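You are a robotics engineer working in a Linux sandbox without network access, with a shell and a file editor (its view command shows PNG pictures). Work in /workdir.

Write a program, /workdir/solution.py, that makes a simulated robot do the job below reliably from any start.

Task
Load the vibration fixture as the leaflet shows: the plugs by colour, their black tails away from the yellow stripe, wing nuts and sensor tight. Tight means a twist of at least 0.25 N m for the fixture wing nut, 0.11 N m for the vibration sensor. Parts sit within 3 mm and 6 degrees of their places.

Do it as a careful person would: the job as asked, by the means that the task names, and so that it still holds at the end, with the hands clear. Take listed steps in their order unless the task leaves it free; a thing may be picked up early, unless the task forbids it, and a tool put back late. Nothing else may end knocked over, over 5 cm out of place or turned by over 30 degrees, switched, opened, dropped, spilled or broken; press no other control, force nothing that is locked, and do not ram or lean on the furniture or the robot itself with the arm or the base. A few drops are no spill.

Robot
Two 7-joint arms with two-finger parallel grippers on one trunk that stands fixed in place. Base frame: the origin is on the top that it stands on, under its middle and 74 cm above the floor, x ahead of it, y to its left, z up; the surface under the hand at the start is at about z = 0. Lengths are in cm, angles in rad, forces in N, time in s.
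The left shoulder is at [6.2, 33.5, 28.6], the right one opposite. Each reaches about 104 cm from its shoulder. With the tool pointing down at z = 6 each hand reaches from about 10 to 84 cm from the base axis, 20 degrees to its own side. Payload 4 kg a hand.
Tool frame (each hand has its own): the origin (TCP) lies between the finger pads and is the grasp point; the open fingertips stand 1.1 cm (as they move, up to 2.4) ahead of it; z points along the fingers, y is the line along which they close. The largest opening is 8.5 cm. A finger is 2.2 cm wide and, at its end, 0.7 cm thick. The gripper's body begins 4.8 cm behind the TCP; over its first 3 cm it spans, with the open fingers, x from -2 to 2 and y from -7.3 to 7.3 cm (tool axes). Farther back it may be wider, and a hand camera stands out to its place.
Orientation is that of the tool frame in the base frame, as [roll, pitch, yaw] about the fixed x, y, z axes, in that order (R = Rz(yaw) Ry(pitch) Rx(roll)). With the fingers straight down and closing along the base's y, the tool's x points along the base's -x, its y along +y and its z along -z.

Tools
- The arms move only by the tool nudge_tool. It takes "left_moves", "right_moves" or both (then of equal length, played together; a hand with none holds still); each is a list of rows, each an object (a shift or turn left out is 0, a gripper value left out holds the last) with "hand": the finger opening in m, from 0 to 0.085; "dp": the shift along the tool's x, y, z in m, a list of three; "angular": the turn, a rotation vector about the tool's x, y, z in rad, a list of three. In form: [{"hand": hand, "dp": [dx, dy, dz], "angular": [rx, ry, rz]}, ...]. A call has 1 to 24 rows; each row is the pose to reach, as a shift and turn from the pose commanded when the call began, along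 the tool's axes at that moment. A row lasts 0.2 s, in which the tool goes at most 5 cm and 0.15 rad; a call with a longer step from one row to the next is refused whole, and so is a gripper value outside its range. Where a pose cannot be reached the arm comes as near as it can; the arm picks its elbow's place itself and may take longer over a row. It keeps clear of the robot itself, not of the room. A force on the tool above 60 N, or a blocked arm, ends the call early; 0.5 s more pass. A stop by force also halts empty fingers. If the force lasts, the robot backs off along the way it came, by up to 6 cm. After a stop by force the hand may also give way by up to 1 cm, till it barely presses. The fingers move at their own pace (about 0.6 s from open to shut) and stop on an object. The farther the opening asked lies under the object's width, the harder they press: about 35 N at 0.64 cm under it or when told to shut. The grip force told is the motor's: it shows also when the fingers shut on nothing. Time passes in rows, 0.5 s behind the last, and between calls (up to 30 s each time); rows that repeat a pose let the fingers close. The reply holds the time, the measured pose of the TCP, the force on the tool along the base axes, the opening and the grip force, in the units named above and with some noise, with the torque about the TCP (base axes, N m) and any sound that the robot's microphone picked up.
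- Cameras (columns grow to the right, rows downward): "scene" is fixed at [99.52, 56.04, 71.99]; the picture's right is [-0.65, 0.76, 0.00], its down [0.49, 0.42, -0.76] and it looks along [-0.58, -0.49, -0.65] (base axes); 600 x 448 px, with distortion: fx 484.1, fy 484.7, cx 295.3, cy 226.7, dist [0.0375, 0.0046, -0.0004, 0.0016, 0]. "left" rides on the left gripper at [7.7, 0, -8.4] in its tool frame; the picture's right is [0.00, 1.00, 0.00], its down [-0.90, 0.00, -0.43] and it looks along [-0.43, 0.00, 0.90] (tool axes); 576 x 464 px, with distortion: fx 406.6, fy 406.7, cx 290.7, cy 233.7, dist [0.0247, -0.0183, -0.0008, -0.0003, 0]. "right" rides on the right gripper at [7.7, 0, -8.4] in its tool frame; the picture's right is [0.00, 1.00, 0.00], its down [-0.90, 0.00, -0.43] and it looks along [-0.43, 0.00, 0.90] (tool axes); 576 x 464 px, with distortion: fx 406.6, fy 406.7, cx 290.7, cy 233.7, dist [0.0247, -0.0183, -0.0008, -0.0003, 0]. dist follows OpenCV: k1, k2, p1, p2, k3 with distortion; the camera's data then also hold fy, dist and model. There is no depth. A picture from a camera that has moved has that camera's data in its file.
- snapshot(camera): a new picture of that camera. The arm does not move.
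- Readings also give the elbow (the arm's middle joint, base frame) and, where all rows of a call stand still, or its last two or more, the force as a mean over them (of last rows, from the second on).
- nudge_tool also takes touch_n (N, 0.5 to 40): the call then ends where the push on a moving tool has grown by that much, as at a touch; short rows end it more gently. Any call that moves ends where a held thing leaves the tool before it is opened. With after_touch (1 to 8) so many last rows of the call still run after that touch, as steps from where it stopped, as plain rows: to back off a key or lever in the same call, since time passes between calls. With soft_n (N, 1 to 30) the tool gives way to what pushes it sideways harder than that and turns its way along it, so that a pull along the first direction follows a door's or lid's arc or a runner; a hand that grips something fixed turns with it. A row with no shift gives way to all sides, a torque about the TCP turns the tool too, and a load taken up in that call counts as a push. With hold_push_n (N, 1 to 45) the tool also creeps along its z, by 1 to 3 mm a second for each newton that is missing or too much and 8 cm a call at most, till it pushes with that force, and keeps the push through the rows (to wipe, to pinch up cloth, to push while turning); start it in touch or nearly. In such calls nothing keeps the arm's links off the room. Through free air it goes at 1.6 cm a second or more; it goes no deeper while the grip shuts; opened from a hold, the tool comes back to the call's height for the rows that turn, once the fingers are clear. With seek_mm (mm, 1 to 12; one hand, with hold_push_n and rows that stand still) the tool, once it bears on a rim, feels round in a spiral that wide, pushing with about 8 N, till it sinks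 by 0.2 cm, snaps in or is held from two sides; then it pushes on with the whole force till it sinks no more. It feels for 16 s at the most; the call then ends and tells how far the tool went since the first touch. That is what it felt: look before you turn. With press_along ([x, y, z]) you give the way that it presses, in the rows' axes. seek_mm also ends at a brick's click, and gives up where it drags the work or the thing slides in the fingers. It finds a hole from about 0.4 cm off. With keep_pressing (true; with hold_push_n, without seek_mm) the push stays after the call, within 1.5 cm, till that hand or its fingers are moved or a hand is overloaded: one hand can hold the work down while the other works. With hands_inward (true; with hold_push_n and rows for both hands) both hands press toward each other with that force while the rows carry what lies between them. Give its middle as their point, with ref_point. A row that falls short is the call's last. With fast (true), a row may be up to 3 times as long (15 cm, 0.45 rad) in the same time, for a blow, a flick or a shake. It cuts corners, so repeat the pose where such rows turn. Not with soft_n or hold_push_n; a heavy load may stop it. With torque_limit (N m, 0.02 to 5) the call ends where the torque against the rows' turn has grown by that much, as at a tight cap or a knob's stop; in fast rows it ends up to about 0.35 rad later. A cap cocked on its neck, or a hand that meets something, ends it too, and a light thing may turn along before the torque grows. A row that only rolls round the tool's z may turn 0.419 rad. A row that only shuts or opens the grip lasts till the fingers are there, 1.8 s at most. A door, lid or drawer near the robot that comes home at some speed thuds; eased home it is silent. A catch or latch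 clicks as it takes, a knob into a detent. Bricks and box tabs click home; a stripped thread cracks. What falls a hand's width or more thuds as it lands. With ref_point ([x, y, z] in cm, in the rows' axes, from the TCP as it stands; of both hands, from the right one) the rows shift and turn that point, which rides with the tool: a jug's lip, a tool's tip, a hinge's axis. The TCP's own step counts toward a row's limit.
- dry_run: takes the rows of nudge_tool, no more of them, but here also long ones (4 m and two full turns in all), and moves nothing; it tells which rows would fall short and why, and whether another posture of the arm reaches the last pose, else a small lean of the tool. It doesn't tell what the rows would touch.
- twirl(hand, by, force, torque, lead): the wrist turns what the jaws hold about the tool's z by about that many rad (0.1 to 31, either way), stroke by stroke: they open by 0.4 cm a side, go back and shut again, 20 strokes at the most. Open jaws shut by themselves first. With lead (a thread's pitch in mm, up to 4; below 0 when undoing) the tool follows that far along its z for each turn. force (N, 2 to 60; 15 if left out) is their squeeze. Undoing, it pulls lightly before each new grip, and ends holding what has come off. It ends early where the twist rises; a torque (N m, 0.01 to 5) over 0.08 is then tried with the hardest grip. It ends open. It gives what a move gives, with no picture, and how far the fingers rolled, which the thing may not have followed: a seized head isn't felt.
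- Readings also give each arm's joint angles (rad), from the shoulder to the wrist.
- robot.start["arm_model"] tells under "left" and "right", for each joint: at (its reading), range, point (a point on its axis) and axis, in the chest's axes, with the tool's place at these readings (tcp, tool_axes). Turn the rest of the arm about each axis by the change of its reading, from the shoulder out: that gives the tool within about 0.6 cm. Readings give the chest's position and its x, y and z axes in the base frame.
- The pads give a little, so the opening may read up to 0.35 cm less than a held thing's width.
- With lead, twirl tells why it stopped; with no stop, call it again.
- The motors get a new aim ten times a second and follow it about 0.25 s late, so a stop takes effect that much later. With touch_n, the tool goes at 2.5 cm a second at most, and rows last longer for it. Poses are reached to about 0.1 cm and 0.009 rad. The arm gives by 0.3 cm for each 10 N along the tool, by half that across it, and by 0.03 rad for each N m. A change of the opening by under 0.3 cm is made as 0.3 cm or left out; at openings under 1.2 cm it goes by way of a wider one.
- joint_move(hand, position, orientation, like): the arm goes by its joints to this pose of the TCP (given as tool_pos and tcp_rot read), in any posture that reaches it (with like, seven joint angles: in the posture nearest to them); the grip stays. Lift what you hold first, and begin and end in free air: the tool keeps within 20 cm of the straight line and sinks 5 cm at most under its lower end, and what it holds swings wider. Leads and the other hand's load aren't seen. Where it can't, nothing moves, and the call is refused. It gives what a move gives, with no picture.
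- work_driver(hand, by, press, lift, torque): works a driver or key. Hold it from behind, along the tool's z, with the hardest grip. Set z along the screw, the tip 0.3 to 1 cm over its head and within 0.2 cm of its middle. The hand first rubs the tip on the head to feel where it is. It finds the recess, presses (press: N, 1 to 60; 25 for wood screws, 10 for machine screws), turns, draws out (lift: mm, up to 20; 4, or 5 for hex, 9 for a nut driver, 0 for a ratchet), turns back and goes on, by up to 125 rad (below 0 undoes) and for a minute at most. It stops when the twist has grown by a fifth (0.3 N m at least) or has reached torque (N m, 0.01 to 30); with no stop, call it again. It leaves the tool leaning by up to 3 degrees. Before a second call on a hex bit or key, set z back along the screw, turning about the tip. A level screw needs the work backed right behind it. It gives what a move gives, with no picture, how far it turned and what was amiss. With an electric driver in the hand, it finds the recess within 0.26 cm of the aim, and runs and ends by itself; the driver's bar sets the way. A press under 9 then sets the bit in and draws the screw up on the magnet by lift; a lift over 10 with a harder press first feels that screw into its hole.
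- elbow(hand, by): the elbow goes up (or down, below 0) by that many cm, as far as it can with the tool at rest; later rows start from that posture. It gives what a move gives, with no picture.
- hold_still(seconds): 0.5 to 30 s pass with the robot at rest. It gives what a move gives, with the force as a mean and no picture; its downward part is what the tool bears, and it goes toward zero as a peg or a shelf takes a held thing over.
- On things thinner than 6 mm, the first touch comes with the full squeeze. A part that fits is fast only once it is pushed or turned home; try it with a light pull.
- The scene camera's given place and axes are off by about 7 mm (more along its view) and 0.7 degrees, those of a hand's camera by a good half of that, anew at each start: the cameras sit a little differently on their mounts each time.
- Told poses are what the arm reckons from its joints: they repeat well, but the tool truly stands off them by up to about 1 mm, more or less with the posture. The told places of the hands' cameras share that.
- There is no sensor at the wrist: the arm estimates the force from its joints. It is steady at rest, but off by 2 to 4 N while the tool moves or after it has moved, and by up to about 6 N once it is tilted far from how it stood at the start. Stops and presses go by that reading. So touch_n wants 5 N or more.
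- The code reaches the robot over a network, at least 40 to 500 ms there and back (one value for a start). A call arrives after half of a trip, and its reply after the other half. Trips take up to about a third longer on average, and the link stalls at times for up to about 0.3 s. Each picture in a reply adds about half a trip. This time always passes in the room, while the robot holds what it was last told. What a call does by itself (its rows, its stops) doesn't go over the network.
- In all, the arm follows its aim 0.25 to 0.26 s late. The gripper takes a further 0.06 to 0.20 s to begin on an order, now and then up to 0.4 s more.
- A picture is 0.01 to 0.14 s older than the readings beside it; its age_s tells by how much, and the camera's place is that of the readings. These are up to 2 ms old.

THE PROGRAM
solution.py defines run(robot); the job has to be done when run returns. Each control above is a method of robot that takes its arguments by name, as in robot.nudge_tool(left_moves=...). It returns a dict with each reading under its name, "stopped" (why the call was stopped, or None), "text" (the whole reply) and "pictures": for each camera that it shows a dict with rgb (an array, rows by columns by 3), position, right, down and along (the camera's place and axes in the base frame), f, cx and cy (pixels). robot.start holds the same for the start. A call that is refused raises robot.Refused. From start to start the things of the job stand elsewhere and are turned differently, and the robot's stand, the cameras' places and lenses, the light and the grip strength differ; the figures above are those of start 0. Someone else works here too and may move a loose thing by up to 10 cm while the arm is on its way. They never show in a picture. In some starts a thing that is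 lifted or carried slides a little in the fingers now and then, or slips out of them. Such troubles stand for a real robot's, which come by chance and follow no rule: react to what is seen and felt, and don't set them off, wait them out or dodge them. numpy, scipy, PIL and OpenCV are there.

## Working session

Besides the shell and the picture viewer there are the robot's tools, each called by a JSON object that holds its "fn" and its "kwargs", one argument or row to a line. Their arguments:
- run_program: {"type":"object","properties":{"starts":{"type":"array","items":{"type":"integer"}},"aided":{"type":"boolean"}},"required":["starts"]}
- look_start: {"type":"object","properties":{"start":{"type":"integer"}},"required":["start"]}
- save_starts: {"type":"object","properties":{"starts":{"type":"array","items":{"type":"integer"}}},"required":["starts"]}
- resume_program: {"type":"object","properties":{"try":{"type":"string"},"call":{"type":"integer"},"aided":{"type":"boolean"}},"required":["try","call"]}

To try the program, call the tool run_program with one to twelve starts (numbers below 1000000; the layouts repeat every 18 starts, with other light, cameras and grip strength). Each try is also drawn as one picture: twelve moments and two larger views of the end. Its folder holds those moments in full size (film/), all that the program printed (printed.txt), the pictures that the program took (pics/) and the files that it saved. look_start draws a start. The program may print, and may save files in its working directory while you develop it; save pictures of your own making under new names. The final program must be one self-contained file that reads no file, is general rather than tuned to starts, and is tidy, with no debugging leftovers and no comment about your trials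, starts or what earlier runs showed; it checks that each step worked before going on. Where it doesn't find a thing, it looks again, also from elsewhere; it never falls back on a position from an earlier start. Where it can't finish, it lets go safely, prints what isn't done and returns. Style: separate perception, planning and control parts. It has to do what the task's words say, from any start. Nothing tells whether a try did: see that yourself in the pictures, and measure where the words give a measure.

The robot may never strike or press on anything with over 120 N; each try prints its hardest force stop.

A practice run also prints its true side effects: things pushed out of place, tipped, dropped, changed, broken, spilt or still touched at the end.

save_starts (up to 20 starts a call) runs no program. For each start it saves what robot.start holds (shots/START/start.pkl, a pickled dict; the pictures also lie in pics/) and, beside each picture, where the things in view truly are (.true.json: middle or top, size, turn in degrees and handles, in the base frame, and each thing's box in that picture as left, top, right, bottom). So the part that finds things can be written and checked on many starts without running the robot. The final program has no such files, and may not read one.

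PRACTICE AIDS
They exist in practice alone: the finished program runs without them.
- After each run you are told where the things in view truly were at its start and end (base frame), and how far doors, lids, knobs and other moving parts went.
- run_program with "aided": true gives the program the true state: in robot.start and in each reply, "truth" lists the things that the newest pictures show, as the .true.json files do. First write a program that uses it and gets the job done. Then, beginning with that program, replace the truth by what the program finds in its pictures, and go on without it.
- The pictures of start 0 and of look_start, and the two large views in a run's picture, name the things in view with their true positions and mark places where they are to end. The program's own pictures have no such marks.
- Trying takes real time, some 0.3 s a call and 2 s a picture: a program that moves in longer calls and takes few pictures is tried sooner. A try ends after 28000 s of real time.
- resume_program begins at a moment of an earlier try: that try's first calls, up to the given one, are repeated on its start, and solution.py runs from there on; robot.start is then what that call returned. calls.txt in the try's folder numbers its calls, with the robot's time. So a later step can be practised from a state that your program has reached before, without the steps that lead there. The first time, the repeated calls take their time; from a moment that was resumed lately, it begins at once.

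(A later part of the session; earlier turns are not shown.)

View /workdir/start0/pics/000_scene.png

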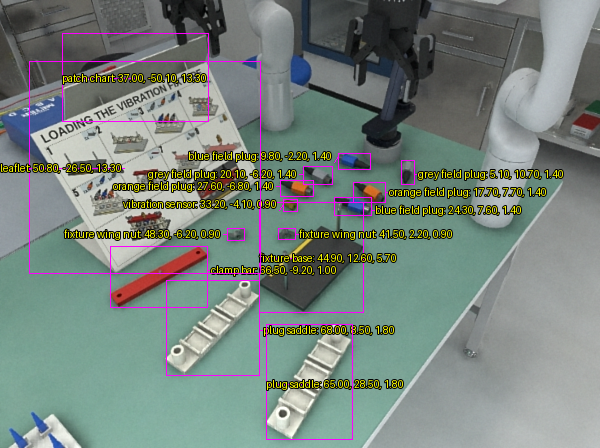

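```bash
cd /workdir; for d in 003 004 005 006 007 011 014; do echo $d: $(ls runs/${d}_start0/*.png | xargs -n1 basename | tr '\n' ' '); done; cat dev/mont.py; cat dev/zoom.py; cat tab.py; python -c "
import pickle
s=pickle.load(open('shots/0/start.pkl','rb'))
print(s.keys()); print(s['arm_model']); p=s['pictures']['left']; print({k:v for k,v in p.items() if k!='rgb'})
"; cat shots/0/pics/000_scene.true.json | head -c 2500
```

```text
003: bar.png base.png film.png leaf1.png leaf2.png leaf3.png nut1.png plug.png saddle.png sensor.png
004: bar0.png base0.png base1.png base2.png base3.png film.png grip0.png grip1.png grip2.png grip3.png grip4.png grip5.png leaf1.png leaf2.png leaf3.png sad0.png sad2.png sad3.png shut.png top.png
005: film.png plug_grip.png plug_pre.png plug_up.png plugshow_a.png plugshow_b.png plugtop.png sad_done.png sad_down.png sad_grip.png sad_hover1.png sad_hover2.png sad_in.png sad_pre.png sad_up.png sadc.png sade.png sadshow_a.png sadshow_b.png
006: bar_done.png bar_down.png bar_hover.png film.png nut2_grip.png nut2_pre.png nut2_stand.png nut2_turned.png p1_done.png p1_grip.png p1_hover.png p1_low.png p2_done.png p2_grip.png p2_hover.png p2_low.png p3_done.png p3_grip.png p3_hover.png p3_low.png s1_done.png s1_down.png s1_hover.png s2_done.png s2_down.png s2_hover.png sens_grip.png sens_pre.png sens_stand.png sens_turned.png
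007: bar_done.png bar_hover.png bar_pre.png film.png nut2_grip.png nut2_pre.png nut2_stand.png nut2_turned.png nut_reloc.png nut_topgrip.png sens_grip.png sens_pre.png sens_stand.png sens_turned.png sensor_reloc.png sensor_topgrip.png
011: film.png m.png n_b0.png n_b1.png n_b2.png n_grip.png n_over.png n_t0.png n_t1.png n_t2.png n_touch.png n_tw.png
014: film.png m.png s_b0.png s_b1.png s_b2.png s_grip.png s_over.png s_pre.png s_t0.png s_t1.png s_t2.png s_touch.png
import sys,cv2,numpy as np,os
# mont.py out ncols scale files...
out,nc,sc=sys.argv[1],int(sys.argv[2]),float(sys.argv[3])
a=[]
for f in sys.argv[4:]:
    flip=f.endswith('~'); f=f.rstrip('~')
    i=cv2.imread(f)
    if i is None: continue
    if flip: i=i[::-1,::-1].copy()
    i=cv2.resize(i,None,fx=sc,fy=sc,interpolation=cv2.INTER_CUBIC if sc>1 else cv2.INTER_AREA)
    cv2.putText(i,os.path.basename(f)[:-4],(4,14),0,.5,(255,0,255),1); a.append(i)
H=max(i.shape[0] for i in a);W=max(i.shape[1] for i in a)
a=[cv2.copyMakeBorder(i,0,H-i.shape[0],0,W-i.shape[1],0) for i in a]
while len(a)%nc: a.append(a[0]*0)
cv2.imwrite(out,np.vstack([np.hstack(a[i:i+nc]) for i in range(0,len(a),nc)]))
import sys,cv2,numpy as np
# zoom.py out ncols scale gamma file:x0,y0,x1,y1 ...
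out,nc,sc,g=sys.argv[1],int(sys.argv[2]),float(sys.argv[3]),float(sys.argv[4]); a=[]
for s in sys.argv[5:]:
    f,b=s.split(':'); x0,y0,x1,y1=map(int,b.split(','))
    i=cv2.imread(f)[y0:y1,x0:x1]; i=(255*(i/255.)**g).astype(np.uint8)
    i=cv2.resize(i,None,fx=sc,fy=sc,interpolation=cv2.INTER_CUBIC)
    for x in range((x0//20+1)*20,x1,20):
        X=int((x-x0+.5)*sc); cv2.line(i,(X,0),(X,6),(255,0,255)); cv2.putText(i,str(x),(X-10,18),0,.35,(255,0,255))
    for y in range((y0//20+1)*20,y1,20):
        Y=int((y-y0+.5)*sc); cv2.line(i,(0,Y),(6,Y),(255,0,255)); cv2.putText(i,str(y),(8,Y+4),0,.35,(255,0,255))
    a.append(i)
H=max(i.shape[0] for i in a);W=max(i.shape[1] for i in a)
a=[cv2.copyMakeBorder(i,0,H-i.shape[0],0,W-i.shape[1],0) for i in a]
while len(a)%nc: a.append(a[0]*0)
cv2.imwrite(out,np.vstack([np.hstack(a[i:i+nc]) for i in range(0,len(a),nc)]))
import json,pickle,sys
for s in range(18):
    th={}
    for c in ['scene','left','right']:
        for t in json.load(open(f'shots/{s}/pics/000_{c}.true.json'))['things']:
            th[(t['name'],tuple(t['centre']))]=t
    st=pickle.load(open(f'shots/{s}/start.pkl','rb'))
    print('== start',s,st['left_tool_pos'],st['right_tool_pos'],st['pictures']['scene']['position'],st['pictures']['left']['f'],st['pictures']['left']['rgb'].shape, st['chest position'])
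    for k in sorted(th):
        t=th[k]; print('   ',t['name'],t['centre'],t['size'],t['yaw'],t['tilt'])
dict_keys(['stopped', 'text', 'time_s', 'left_tool_pos', 'left_tcp_rot', 'left_wrist_force', 'left_moment', 'left_width', 'left_gripper_force', 'left_joint angles', 'left_elbow', 'right_tool_pos', 'right_tcp_rot', 'right_wrist_force', 'right_moment', 'right_width', 'right_gripper_force', 'right_joint angles', 'right_elbow', 'chest position', 'chest axes', 'pictures', 'arm_model'])
{'left': {'at': [0.47368, 0.00436, -0.03944, 1.66155, 0.00035, 1.47533, 2.62794], 'range': [[-3.05433, 3.05433], [-2.19911, 2.19911], [-3.05433, 3.05433], [0.03491, 2.53073], [-3.05433, 3.05433], [-2.04204, 2.04204], [-3.05433, 3.05433]], 'point': [[6.0, 33.0, -12.83], [6.25, 33.48, 0.0], [6.62, 34.0, 21.04], [6.39, 33.4, 42.08], [24.15, 22.66, 40.1], [33.33, 17.47, 39.09], [33.33, 17.45, 22.35]], 'axis': [[0.0, 0.0, -1.0], [0.4562, 0.8899, 0.0], [0.004, -0.002, 1.0], [0.4909, 0.8712, -0.0002], [0.8672, -0.4887, -0.0951], [0.491, 0.8712, 0.0001], [0.0003, -0.0001, -1.0]], 'slides': [False, False, False, False, False, False, False], 'tcp': [33.33, 17.45, 8.14], 'tool_axes': [[-1.0, -0.0005, -0.0003], [-0.0005, 1.0, -0.0001], [0.0003, -0.0001, -1.0]]}, 'right': {'at': [-0.32655, 0.3173, -0.9999, 1.40935, 0.26581, 1.55683, 2.48797], 'range': [[-3.05433, 3.05433], [-2.19911, 2.19911], [-3.05433, 3.05433], [0.03491, 2.53073], [-3.05433, 3.05433], [-2.04204, 2.04204], [-3.05433, 3.05433]], 'point': [[6.0, -33.0, -12.83], [5.83, -33.51, 0.0], [11.84, -36.22, 19.99], [17.68, -37.83, 40.15], [33.86, -24.67, 40.03], [42.26, -18.22, 39.88], [42.25, -18.21, 23.14]], 'axis': [[0.0, 0.0, 1.0], [0.3208, 0.9471, 0.0], [-0.2954, 0.1001, -0.9501], [-0.5837, 0.7684, 0.2625], [-0.7939, -0.6079, 0.0137], [-0.6079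, 0.794, -0.0003], [-0.0004, 0.0001, 1.0]], 'slides': [False, False, False, False, False, False, False], 'tcp': [42.26, -18.21, 8.93], 'tool_axes': [[-1.0, 0.0002, -0.0004], [0.0002, 1.0, -0.0001], [0.0004, -0.0001, -1.0]]}}
{'position': array([25.61, 17.47, 45.11]), 'right': array([-0.0022,  1.    , -0.0012]), 'down': array([0.9026, 0.0025, 0.4307]), 'along': array([ 4.307e-01, -2.000e-04, -9.026e-01]), 'f': 406.6, 'cx': 290.7, 'cy': 233.7, 'fy': 406.7, 'dist': array([ 0.0247, -0.0183, -0.0008, -0.0003,  0.    ]), 'model': 'radial', 'age_s': 0.107}
{"time_s": 0.0, "things": [{"name": "fixture base", "centre": [44.9, 12.6, 5.7], "size": [21.0, 11.0, 11.5], "yaw": 3.0, "tilt": 0, "foot_top_z": [0.0, 11.5], "box": [259, 202, 363, 312]}, {"name": "plug saddle", "centre": [68.0, 8.5, 1.8], "size": [20.0, 4.6, 3.6], "yaw": -174.0, "tilt": 0, "foot_top_z": [0.0, 3.6], "box": [166, 280, 259, 375]}, {"name": "blue field plug", "centre": [24.3, 7.6, 1.4], "size": [2.8, 8.7, 2.8], "yaw": -169.0, "tilt": 0, "foot_top_z": [0.0, 2.8], "box": [334, 197, 371, 215]}, {"name": "orange field plug", "centre": [17.7, 7.7, 1.4], "size": [2.8, 8.7, 2.8], "yaw": 173.0, "tilt": 0, "foot_top_z": [0.0, 2.8], "box": [353, 182, 385, 202]}, {"name": "grey field plug", "centre": [5.1, 10.7, 1.4], "size": [2.8, 8.7, 2.8], "yaw": -65.0, "tilt": 0, "foot_top_z": [0.0, 2.8], "box": [401, 160, 414, 184]}, {"name": "plug saddle", "centre": [65.0, 28.5, 1.8], "size": [20.0, 4.6, 3.6], "yaw": 10.0, "tilt": 0, "foot_top_z": [0.0, 3.6], "box": [266, 324, 352, 439]}, {"name": "grey field plug", "centre": [20.1, -6.2, 1.4], "size": [2.8, 8.7, 2.8], "yaw": 179.0, "tilt": 0, "foot_top_z": [0.0, 2.8], "box": [303, 166, 332, 184]}, {"name": "blue field plug", "centre": [9.8, -2.2, 1.4], "size": [2.8, 8.7, 2.8], "yaw":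 7.0, "tilt": 0, "foot_top_z": [0.0, 2.8], "box": [338, 153, 370, 169]}, {"name": "orange field plug", "centre": [27.6, -6.8, 1.4], "size": [2.8, 8.7, 2.8], "yaw": -169.0, "tilt": 0, "foot_top_z": [0.0, 2.8], "box": [280, 180, 313, 196]}, {"name": "clamp bar", "centre": [66.5, -9.2, 1.0], "size": [20.0, 3.2, 1.9], "yaw": -9.0, "tilt": 0, "foot_top_z": [0.0, 1.9], "box": [110, 246, 207, 307]}, {"name": "fixture wing nut", "centre": [41.5, 2.2, 0.9], "size": [3.9, 1.7, 2.0], "yaw": 146.0, "tilt": 90, "foot_top_z": [0.0, 1.7], "box": [278, 228, 295, 239]}, {"name": "fixture wing nut", "centre": [48.3, -6.2, 0.9], "size": [3.9, 1.7, 2.0], "yaw": -21.0, "tilt": 90, "foot_top_z": [0.0, 1.7], "box": [227, 228, 244, 240]}, {"name": "vibration sensor", "centre": [33.2, -4.1, 0.9], "size": [1.9, 2.2, 3.2], "yaw": -84.0, "tilt": 92, "foot_top_z": [-0.1, 1.9], "box": [283, 199, 297, 211]}, {"name": "leaflet", "centre": [50.8, -26.5, 13.3], "size": [42.0, 19.3, 26.5], "yaw": 180.0, "tilt": 0, "foot_top_z": [0.0, 26.5], "box": [29, 61, 260, 273]}, {"name": "patch chart", "centre": [37.0, -50.1, 13.3], "size": [42.0, 19.3, 26.5], "yaw": 0.0, "tilt": 0, "foot_top_z": [0.0, 26.5], "box": [62, 33, 208, 121]}]}
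```

```bash
cd /workdir; cat > dev/topview.py <<'EOF'
import json, numpy as np, cv2, sys
S=4
tiles=[]
for k in range(18):
    T={}
    for c in ('scene','left','right'):
        j=json.load(open(f'shots/{k}/pics/000_{c}.true.json'))
        j=j if isinstance(j,list) else j.get('things', j)
        for t in j: T[(t['name'],tuple(t['centre']))]=t
    im=np.full((400,520,3),255,np.uint8)
    P=lambda x,y:(int(260-y*S*0.95),int(385-x*S*0.95))
    cv2.circle(im,P(0,0),17,(0,0,0),1); cv2.circle(im,P(6.2,33.5),5,(0,0,0),-1); cv2.circle(im,P(6.2,-33.5),5,(0,0,0),-1)
    for t in T.values():
        n=t['name']; c=t['centre']; a=np.radians(t.get('yaw',0)); s=t['size']
        col=(200,200,200)
        for key,cc in dict(blue=(255,0,0),orange=(0,140,255),grey=(110,110,110),saddle=(200,200,0),bar=(0,0,255),nut=(200,0,200),sensor=(0,170,170),base=(0,0,0),leaflet=(0,160,0)).items():
            if key in n: col=cc
        R=np.array([[np.cos(a),-np.sin(a)],[np.sin(a),np.cos(a)]])
        pts=[P(*(np.array(c[:2])+R@[sx*s[0]/2,sy*s[1]/2])) for sx,sy in((1,1),(1,-1),(-1,-1),(-1,1))]
        cv2.polylines(im,[np.array(pts)],True,col,2 if col!=(200,200,200) else 1)
        if 'base' in n or 'leaflet' in n: cv2.line(im,pts[1],pts[2],(0,220,255),3)
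    cv2.putText(im,str(k),(5,25),0,0.9,(0,0,0),2); cv2.rectangle(im,(0,0),(519,399),(0,0,0),1)
    tiles.append(im)
for j in range(2):
    cv2.imwrite(f'pics/top{j}.png',np.vstack([np.hstack(tiles[j*9+i*3:j*9+i*3+3]) for i in range(3)]))
EOF
python dev/topview.py
```

```text
(no output)
```

View /workdir/pics/top0.png

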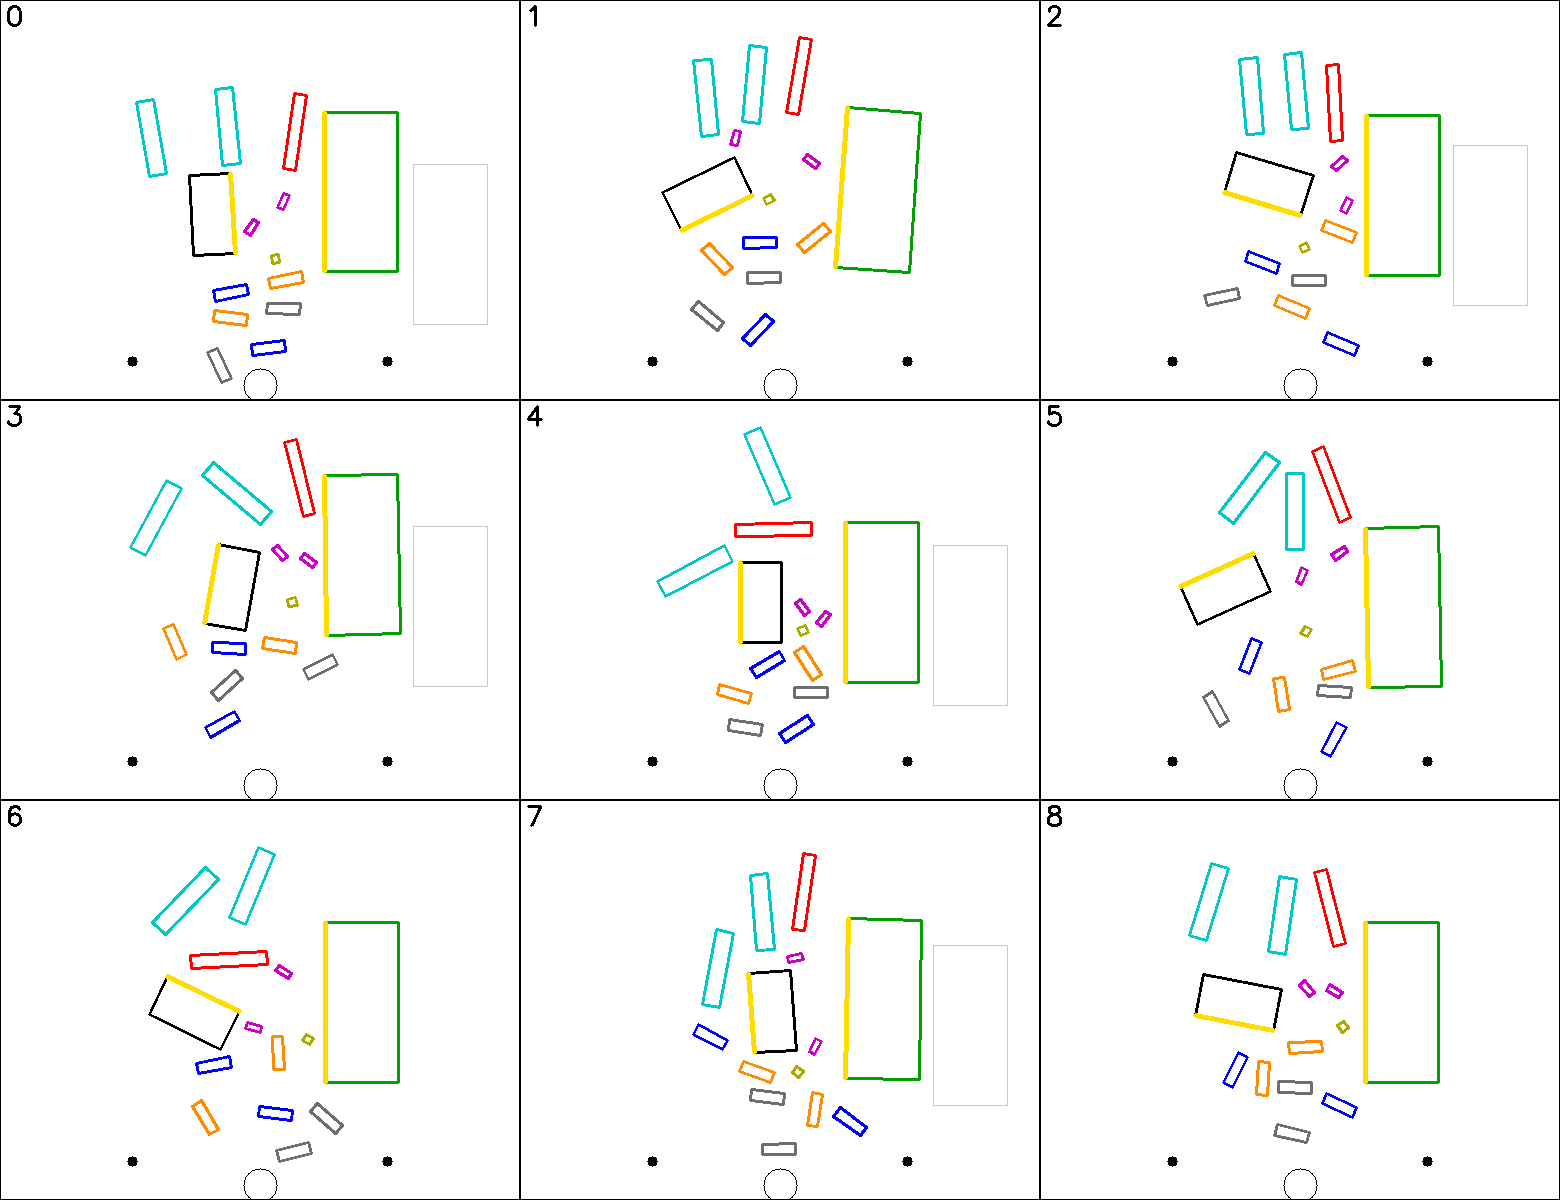

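View /workdir/pics/top1.png

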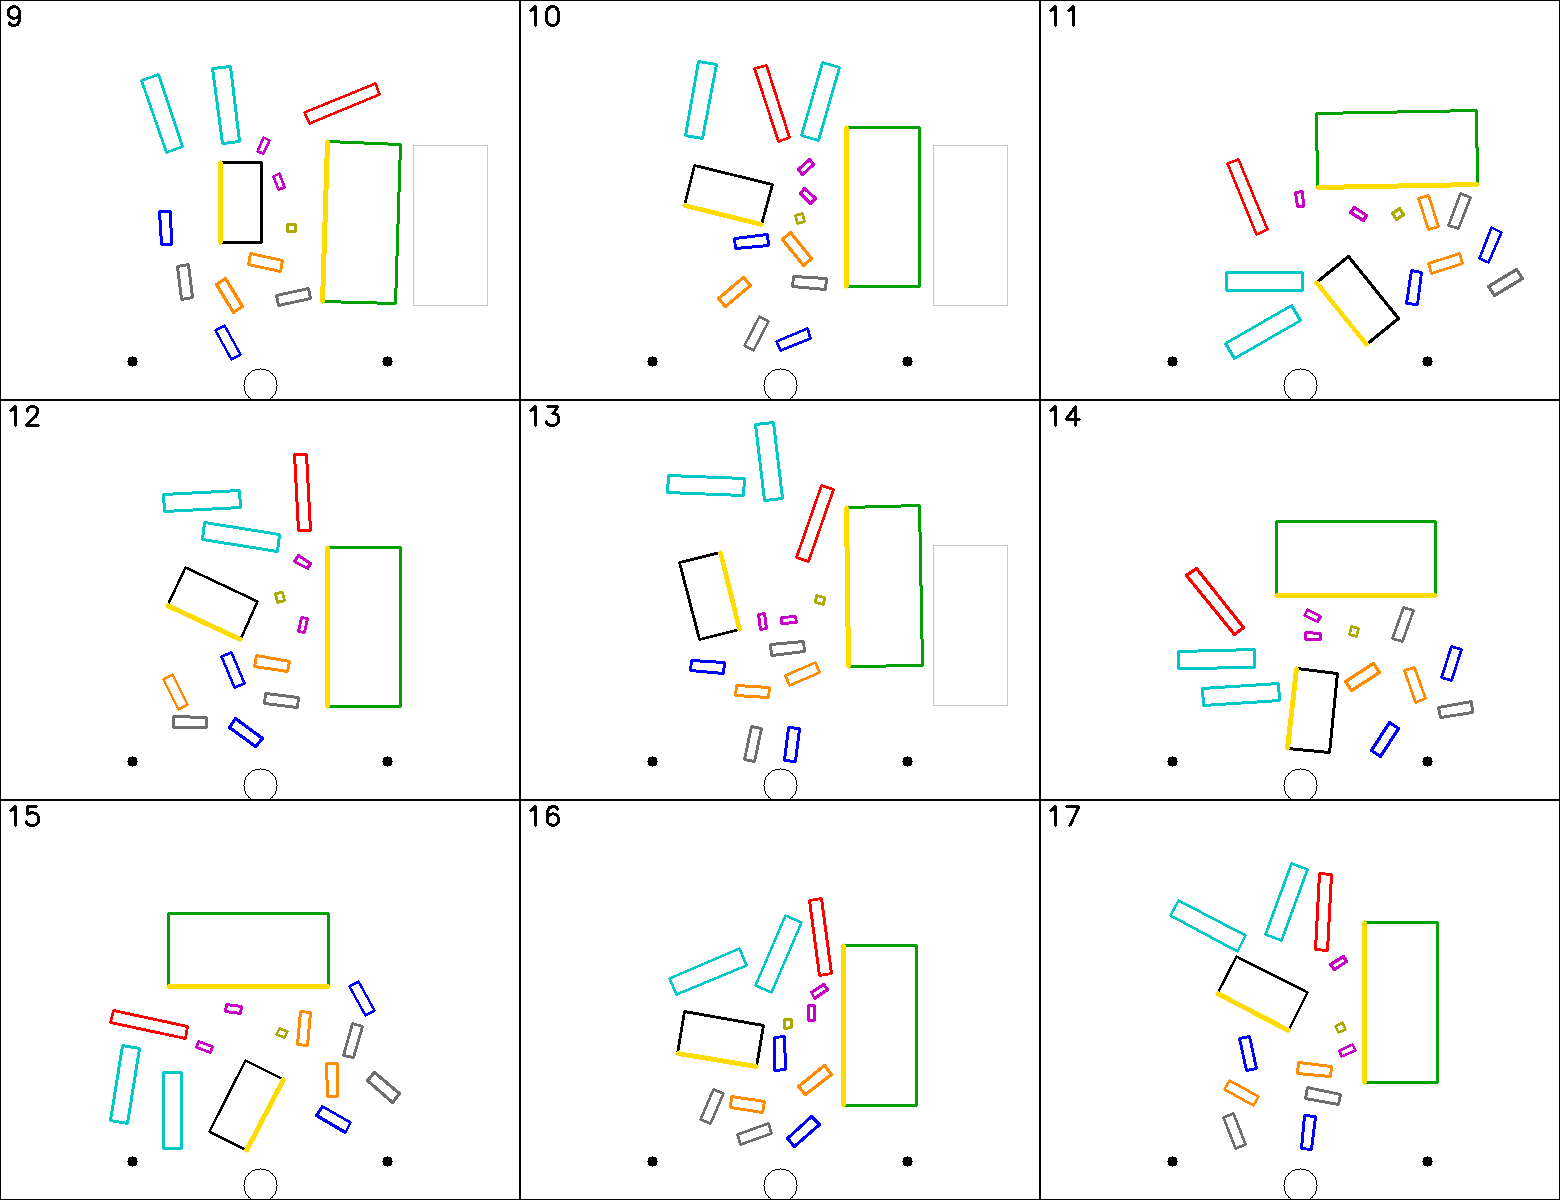

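```bash
cd /workdir; R=runs; python dev/mont.py pics/m.png 3 0.9 $R/003_start0/plug.png $R/003_start0/saddle.png $R/003_start0/nut1.png $R/003_start0/sensor.png $R/005_start0/sad_hover1.png $R/006_start0/p2_hover.png $R/007_start0/bar_hover.png $R/011_start0/n_over.png $R/014_start0/s_over.png
```

```text
(no output)
```

View /workdir/pics/m.png

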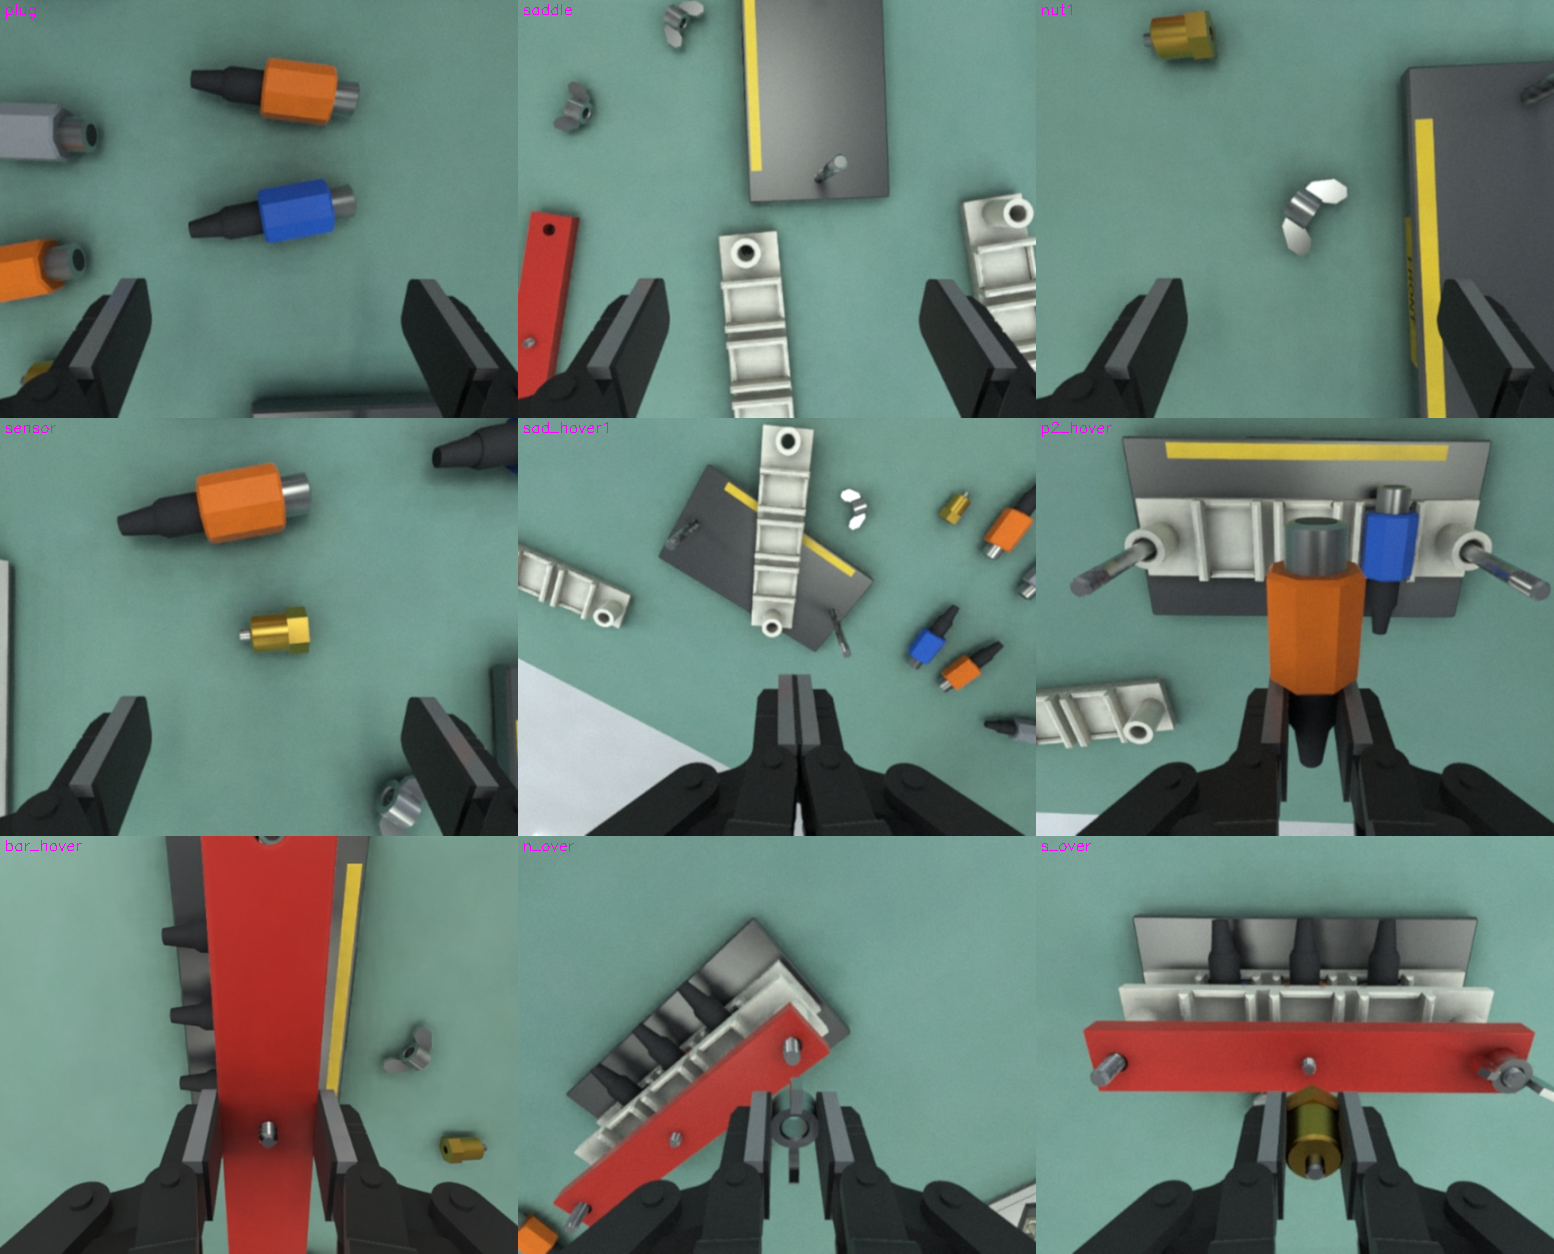

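```bash
cd /workdir; python dev/mont.py pics/m.png 3 0.86 shots/14/pics/000_scene.png shots/15/pics/000_scene.png shots/11/pics/000_scene.png shots/9/pics/000_scene.png shots/13/pics/000_scene.png shots/4/pics/000_scene.png runs/004_start0/top.png runs/004_start0/leaf1.png shots/14/pics/000_right.png; python - <<'EOF'
import pickle,numpy as np
for k in range(18):
    s=pickle.load(open(f'/workdir/shots/{k}/start.pkl','rb')); p=s['pictures']['scene']
    print(k,p['position'],np.round(p['along'],2),p['f'],s['left_tool_pos'],s['right_tool_pos'],s['chest position'],s['pictures']['left']['f'],s['pictures']['left']['rgb'].shape)
EOF
```

```text
0 [99.52 56.04 71.99] [-0.58 -0.49 -0.65] 484.1 [33.31, 17.47, 36.74] [42.27, -18.2, 37.51] [-0.01, 0.0, 28.58] 406.6 (464, 576, 3)
1 [112.94  59.11  75.17] [-0.6  -0.49 -0.63] 563.8 [36.03, 28.64, 38.78] [37.36, -4.56, 33.99] [0.01, 0.01, 28.58] 406.6 (464, 576, 3)
2 [102.48  39.8   84.49] [-0.55 -0.35 -0.76] 476.4 [41.04, 20.62, 30.06] [42.02, -18.67, 38.32] [-0.0, -0.0, 28.56] 406.6 (464, 576, 3)
3 [113.44  54.45  81.8 ] [-0.6  -0.43 -0.68] 532.3 [42.79, 16.81, 33.28] [42.28, -18.07, 33.46] [-0.0, -0.01, 28.59] 406.6 (464, 576, 3)
4 [126.71  48.26 115.48] [-0.57 -0.27 -0.77] 597.0 [39.69, 23.22, 32.78] [42.97, -16.29, 32.91] [0.01, -0.01, 28.57] 406.6 (464, 576, 3)
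5 [150.16  64.63  86.73] [-0.73 -0.42 -0.54] 597.0 [34.39, 15.33, 38.83] [36.26, -9.97, 38.86] [-0.01, 0.02, 28.59] 406.6 (464, 576, 3)
6 [116.8   47.25  68.17] [-0.71 -0.39 -0.58] 492.8 [40.13, 22.49, 30.64] [35.48, -12.43, 39.23] [0.01, -0.0, 28.62] 406.6 (464, 576, 3)
7 [97.23 40.71 85.4 ] [-0.52 -0.38 -0.77] 595.2 [35.18, 13.29, 37.98] [48.42, -24.76, 33.37] [-0.0, -0.01, 28.57] 406.6 (464, 576, 3)
8 [112.44  43.15  76.87] [-0.65 -0.34 -0.68] 455.4 [31.99, 19.97, 40.08] [35.18, -13.34, 38.96] [-0.0, -0.0, 28.59] 406.6 (464, 576, 3)
9 [93.3  38.83 93.49] [-0.44 -0.35 -0.83] 444.5 [42.96, 16.43, 35.2] [40.88, -21.1, 39.75] [0.01, 0.01, 28.58] 406.6 (464, 576, 3)
10 [89.12 49.21 94.95] [-0.4  -0.4  -0.82] 505.9 [33.97, 16.22, 39.09] [42.83, -16.8, 36.87] [0.01, 0.01, 28.56] 406.6 (464, 576, 3)
11 [ -23.32 -151.75  118.44] [ 0.29  0.75 -0.6 ] 597.0 [45.71, -4.97, 39.95] [42.87, -50.08, 36.83] [-0.01, 0.01, 28.59] 406.6 (464, 576, 3)
12 [109.25  72.97  66.15] [-0.61 -0.6  -0.51] 506.2 [49.63, 22.06, 29.71] [34.81, -14.39, 38.54] [0.0, 0.0, 28.59] 406.6 (464, 576, 3)
13 [105.6   34.06  94.8 ] [-0.5  -0.19 -0.84] 508.0 [41.87, 19.1, 37.01] [43.17, -15.88, 34.49] [0.01, 0.0, 28.58] 406.6 (464, 576, 3)
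14 [-11.67  46.71  91.24] [ 0.44 -0.54 -0.72] 562.1 [45.26, 7.74, 37.05] [47.5, -40.24, 33.15] [0.01, 0.02, 28.57] 406.6 (464, 576, 3)
15 [ 6.0000e-02 -1.6200e+00  1.0912e+02] [ 0.24  0.02 -0.97] 587.4 [36.19, 10.3, 36.91] [34.74, -14.37, 38.4] [0.02, 0.0, 28.59] 406.6 (464, 576, 3)
16 [119.71  25.55  65.5 ] [-0.82 -0.16 -0.55] 550.8 [48.09, 25.28, 34.74] [35.79, -11.65, 39.86] [0.0, -0.0, 28.59] 406.6 (464, 576, 3)
17 [113.24  44.87  70.81] [-0.7  -0.36 -0.62] 509.2 [40.16, 22.36, 32.97] [35.25, -13.12, 37.91] [-0.0, -0.01, 28.58] 406.6 (464, 576, 3)
```

View /workdir/pics/m.png

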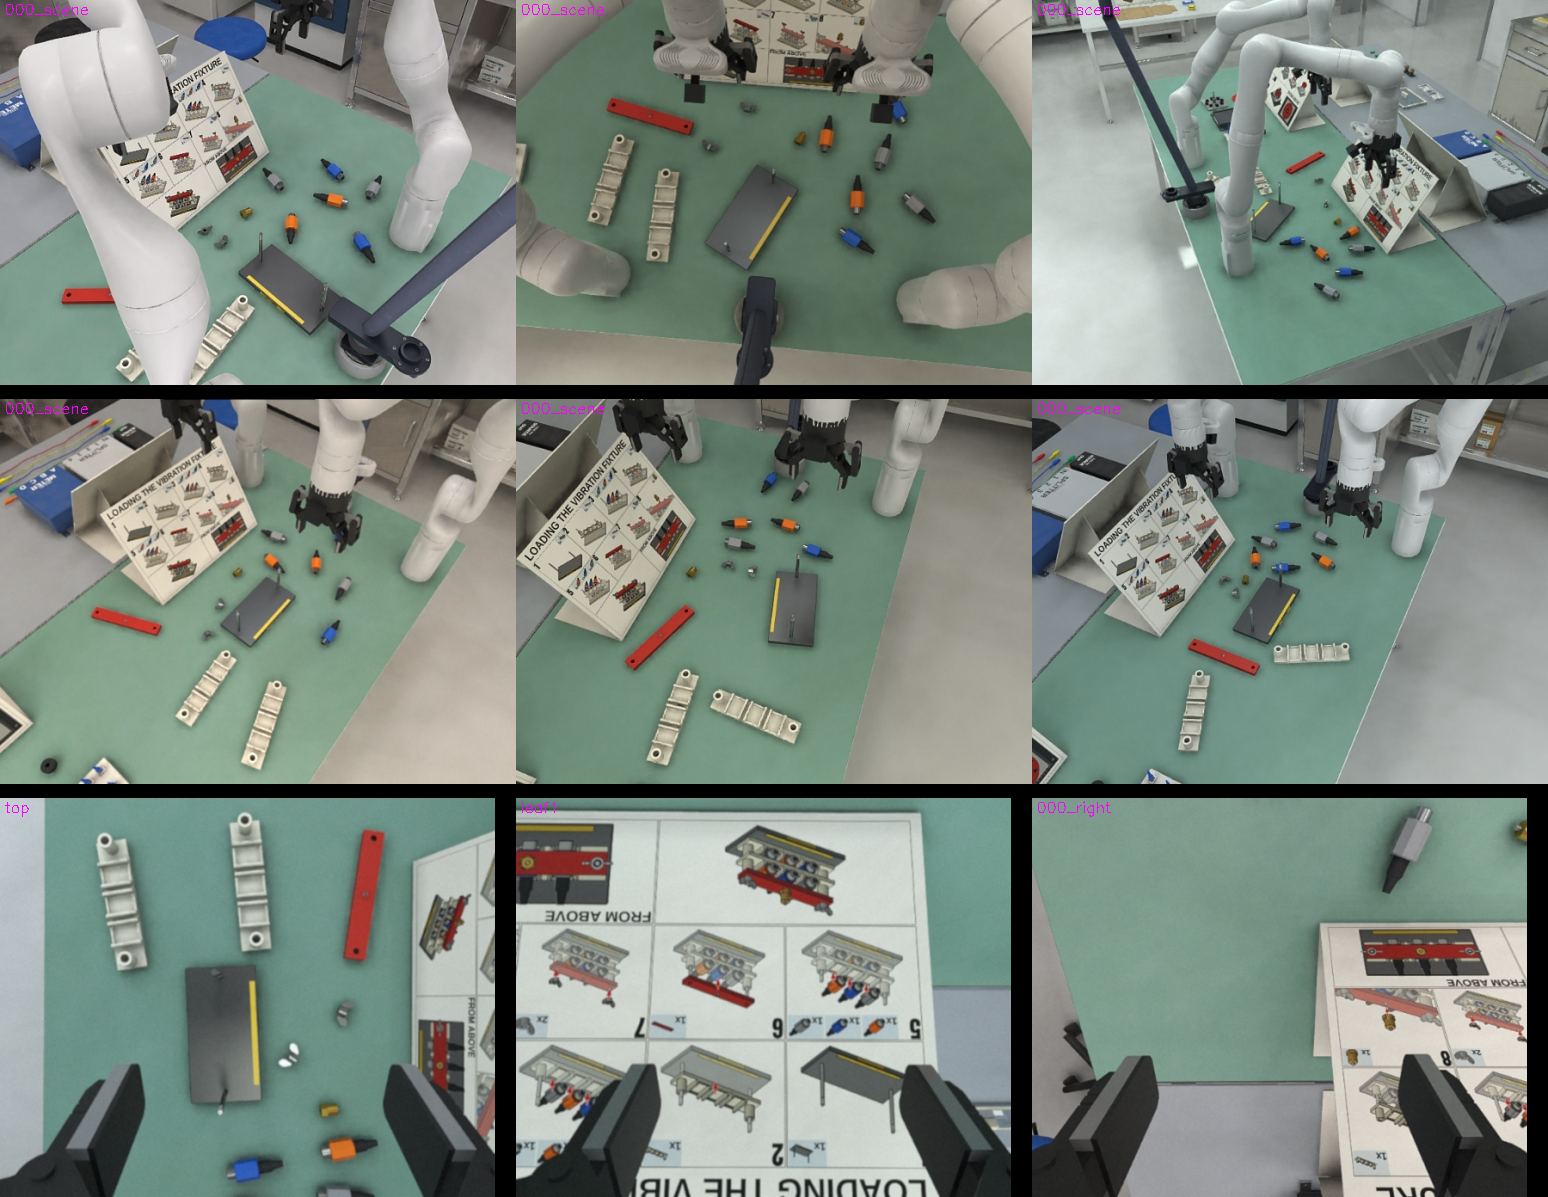

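```bash
cd /workdir; mkdir -p src; cat > dev/trunk.py <<'EOF'
import pickle,numpy as np,cv2,itertools
def proj(p,P):
    R=np.array([p['right'],p['down'],p['along']]); c=(P-p['position'])@R.T
    return np.c_[p['f']*c[:,0]/c[:,2]+p['cx'],p['f']*c[:,1]/c[:,2]+p['cy']]
B=[((-4.6,4.6),(-4.6,4.6),(0,5)),((-9,7),(-2.2,2.2),(7,10)),((-4,1),(-2,2),(10,60)),((1.4,10.6),(28.4,37.6),(14,30)),((1.4,10.6),(-37.6,-28.4),(14,30))]
out=[]
for k,(x0,y0,x1,y1) in [(11,(60,0,330,330)),(14,(330,118,600,448)),(15,(150,118,420,448)),(0,(300,0,570,330))]:
    p=pickle.load(open(f'shots/{k}/start.pkl','rb'))['pictures']['scene']
    im=cv2.resize((255*(p['rgb'][y0:y1,x0:x1,::-1]/255)**.7).astype(np.uint8),None,fx=2.4,fy=2.4,interpolation=cv2.INTER_CUBIC)
    for b in B:
        V=np.array(list(itertools.product(*b)),float); u=((proj(p,V)-[x0,y0])*2.4).astype(int)
        for i in range(8):
            for m in (1,2,4):
                if not i&m: cv2.line(im,tuple(u[i].tolist()),tuple(u[i|m].tolist()),(255,0,255),1)
    out.append(im)
cv2.imwrite('pics/m.png',np.vstack([np.hstack(out[:2]),np.hstack(out[2:])]))
EOF
python dev/trunk.py
```

```text
(no output)
```

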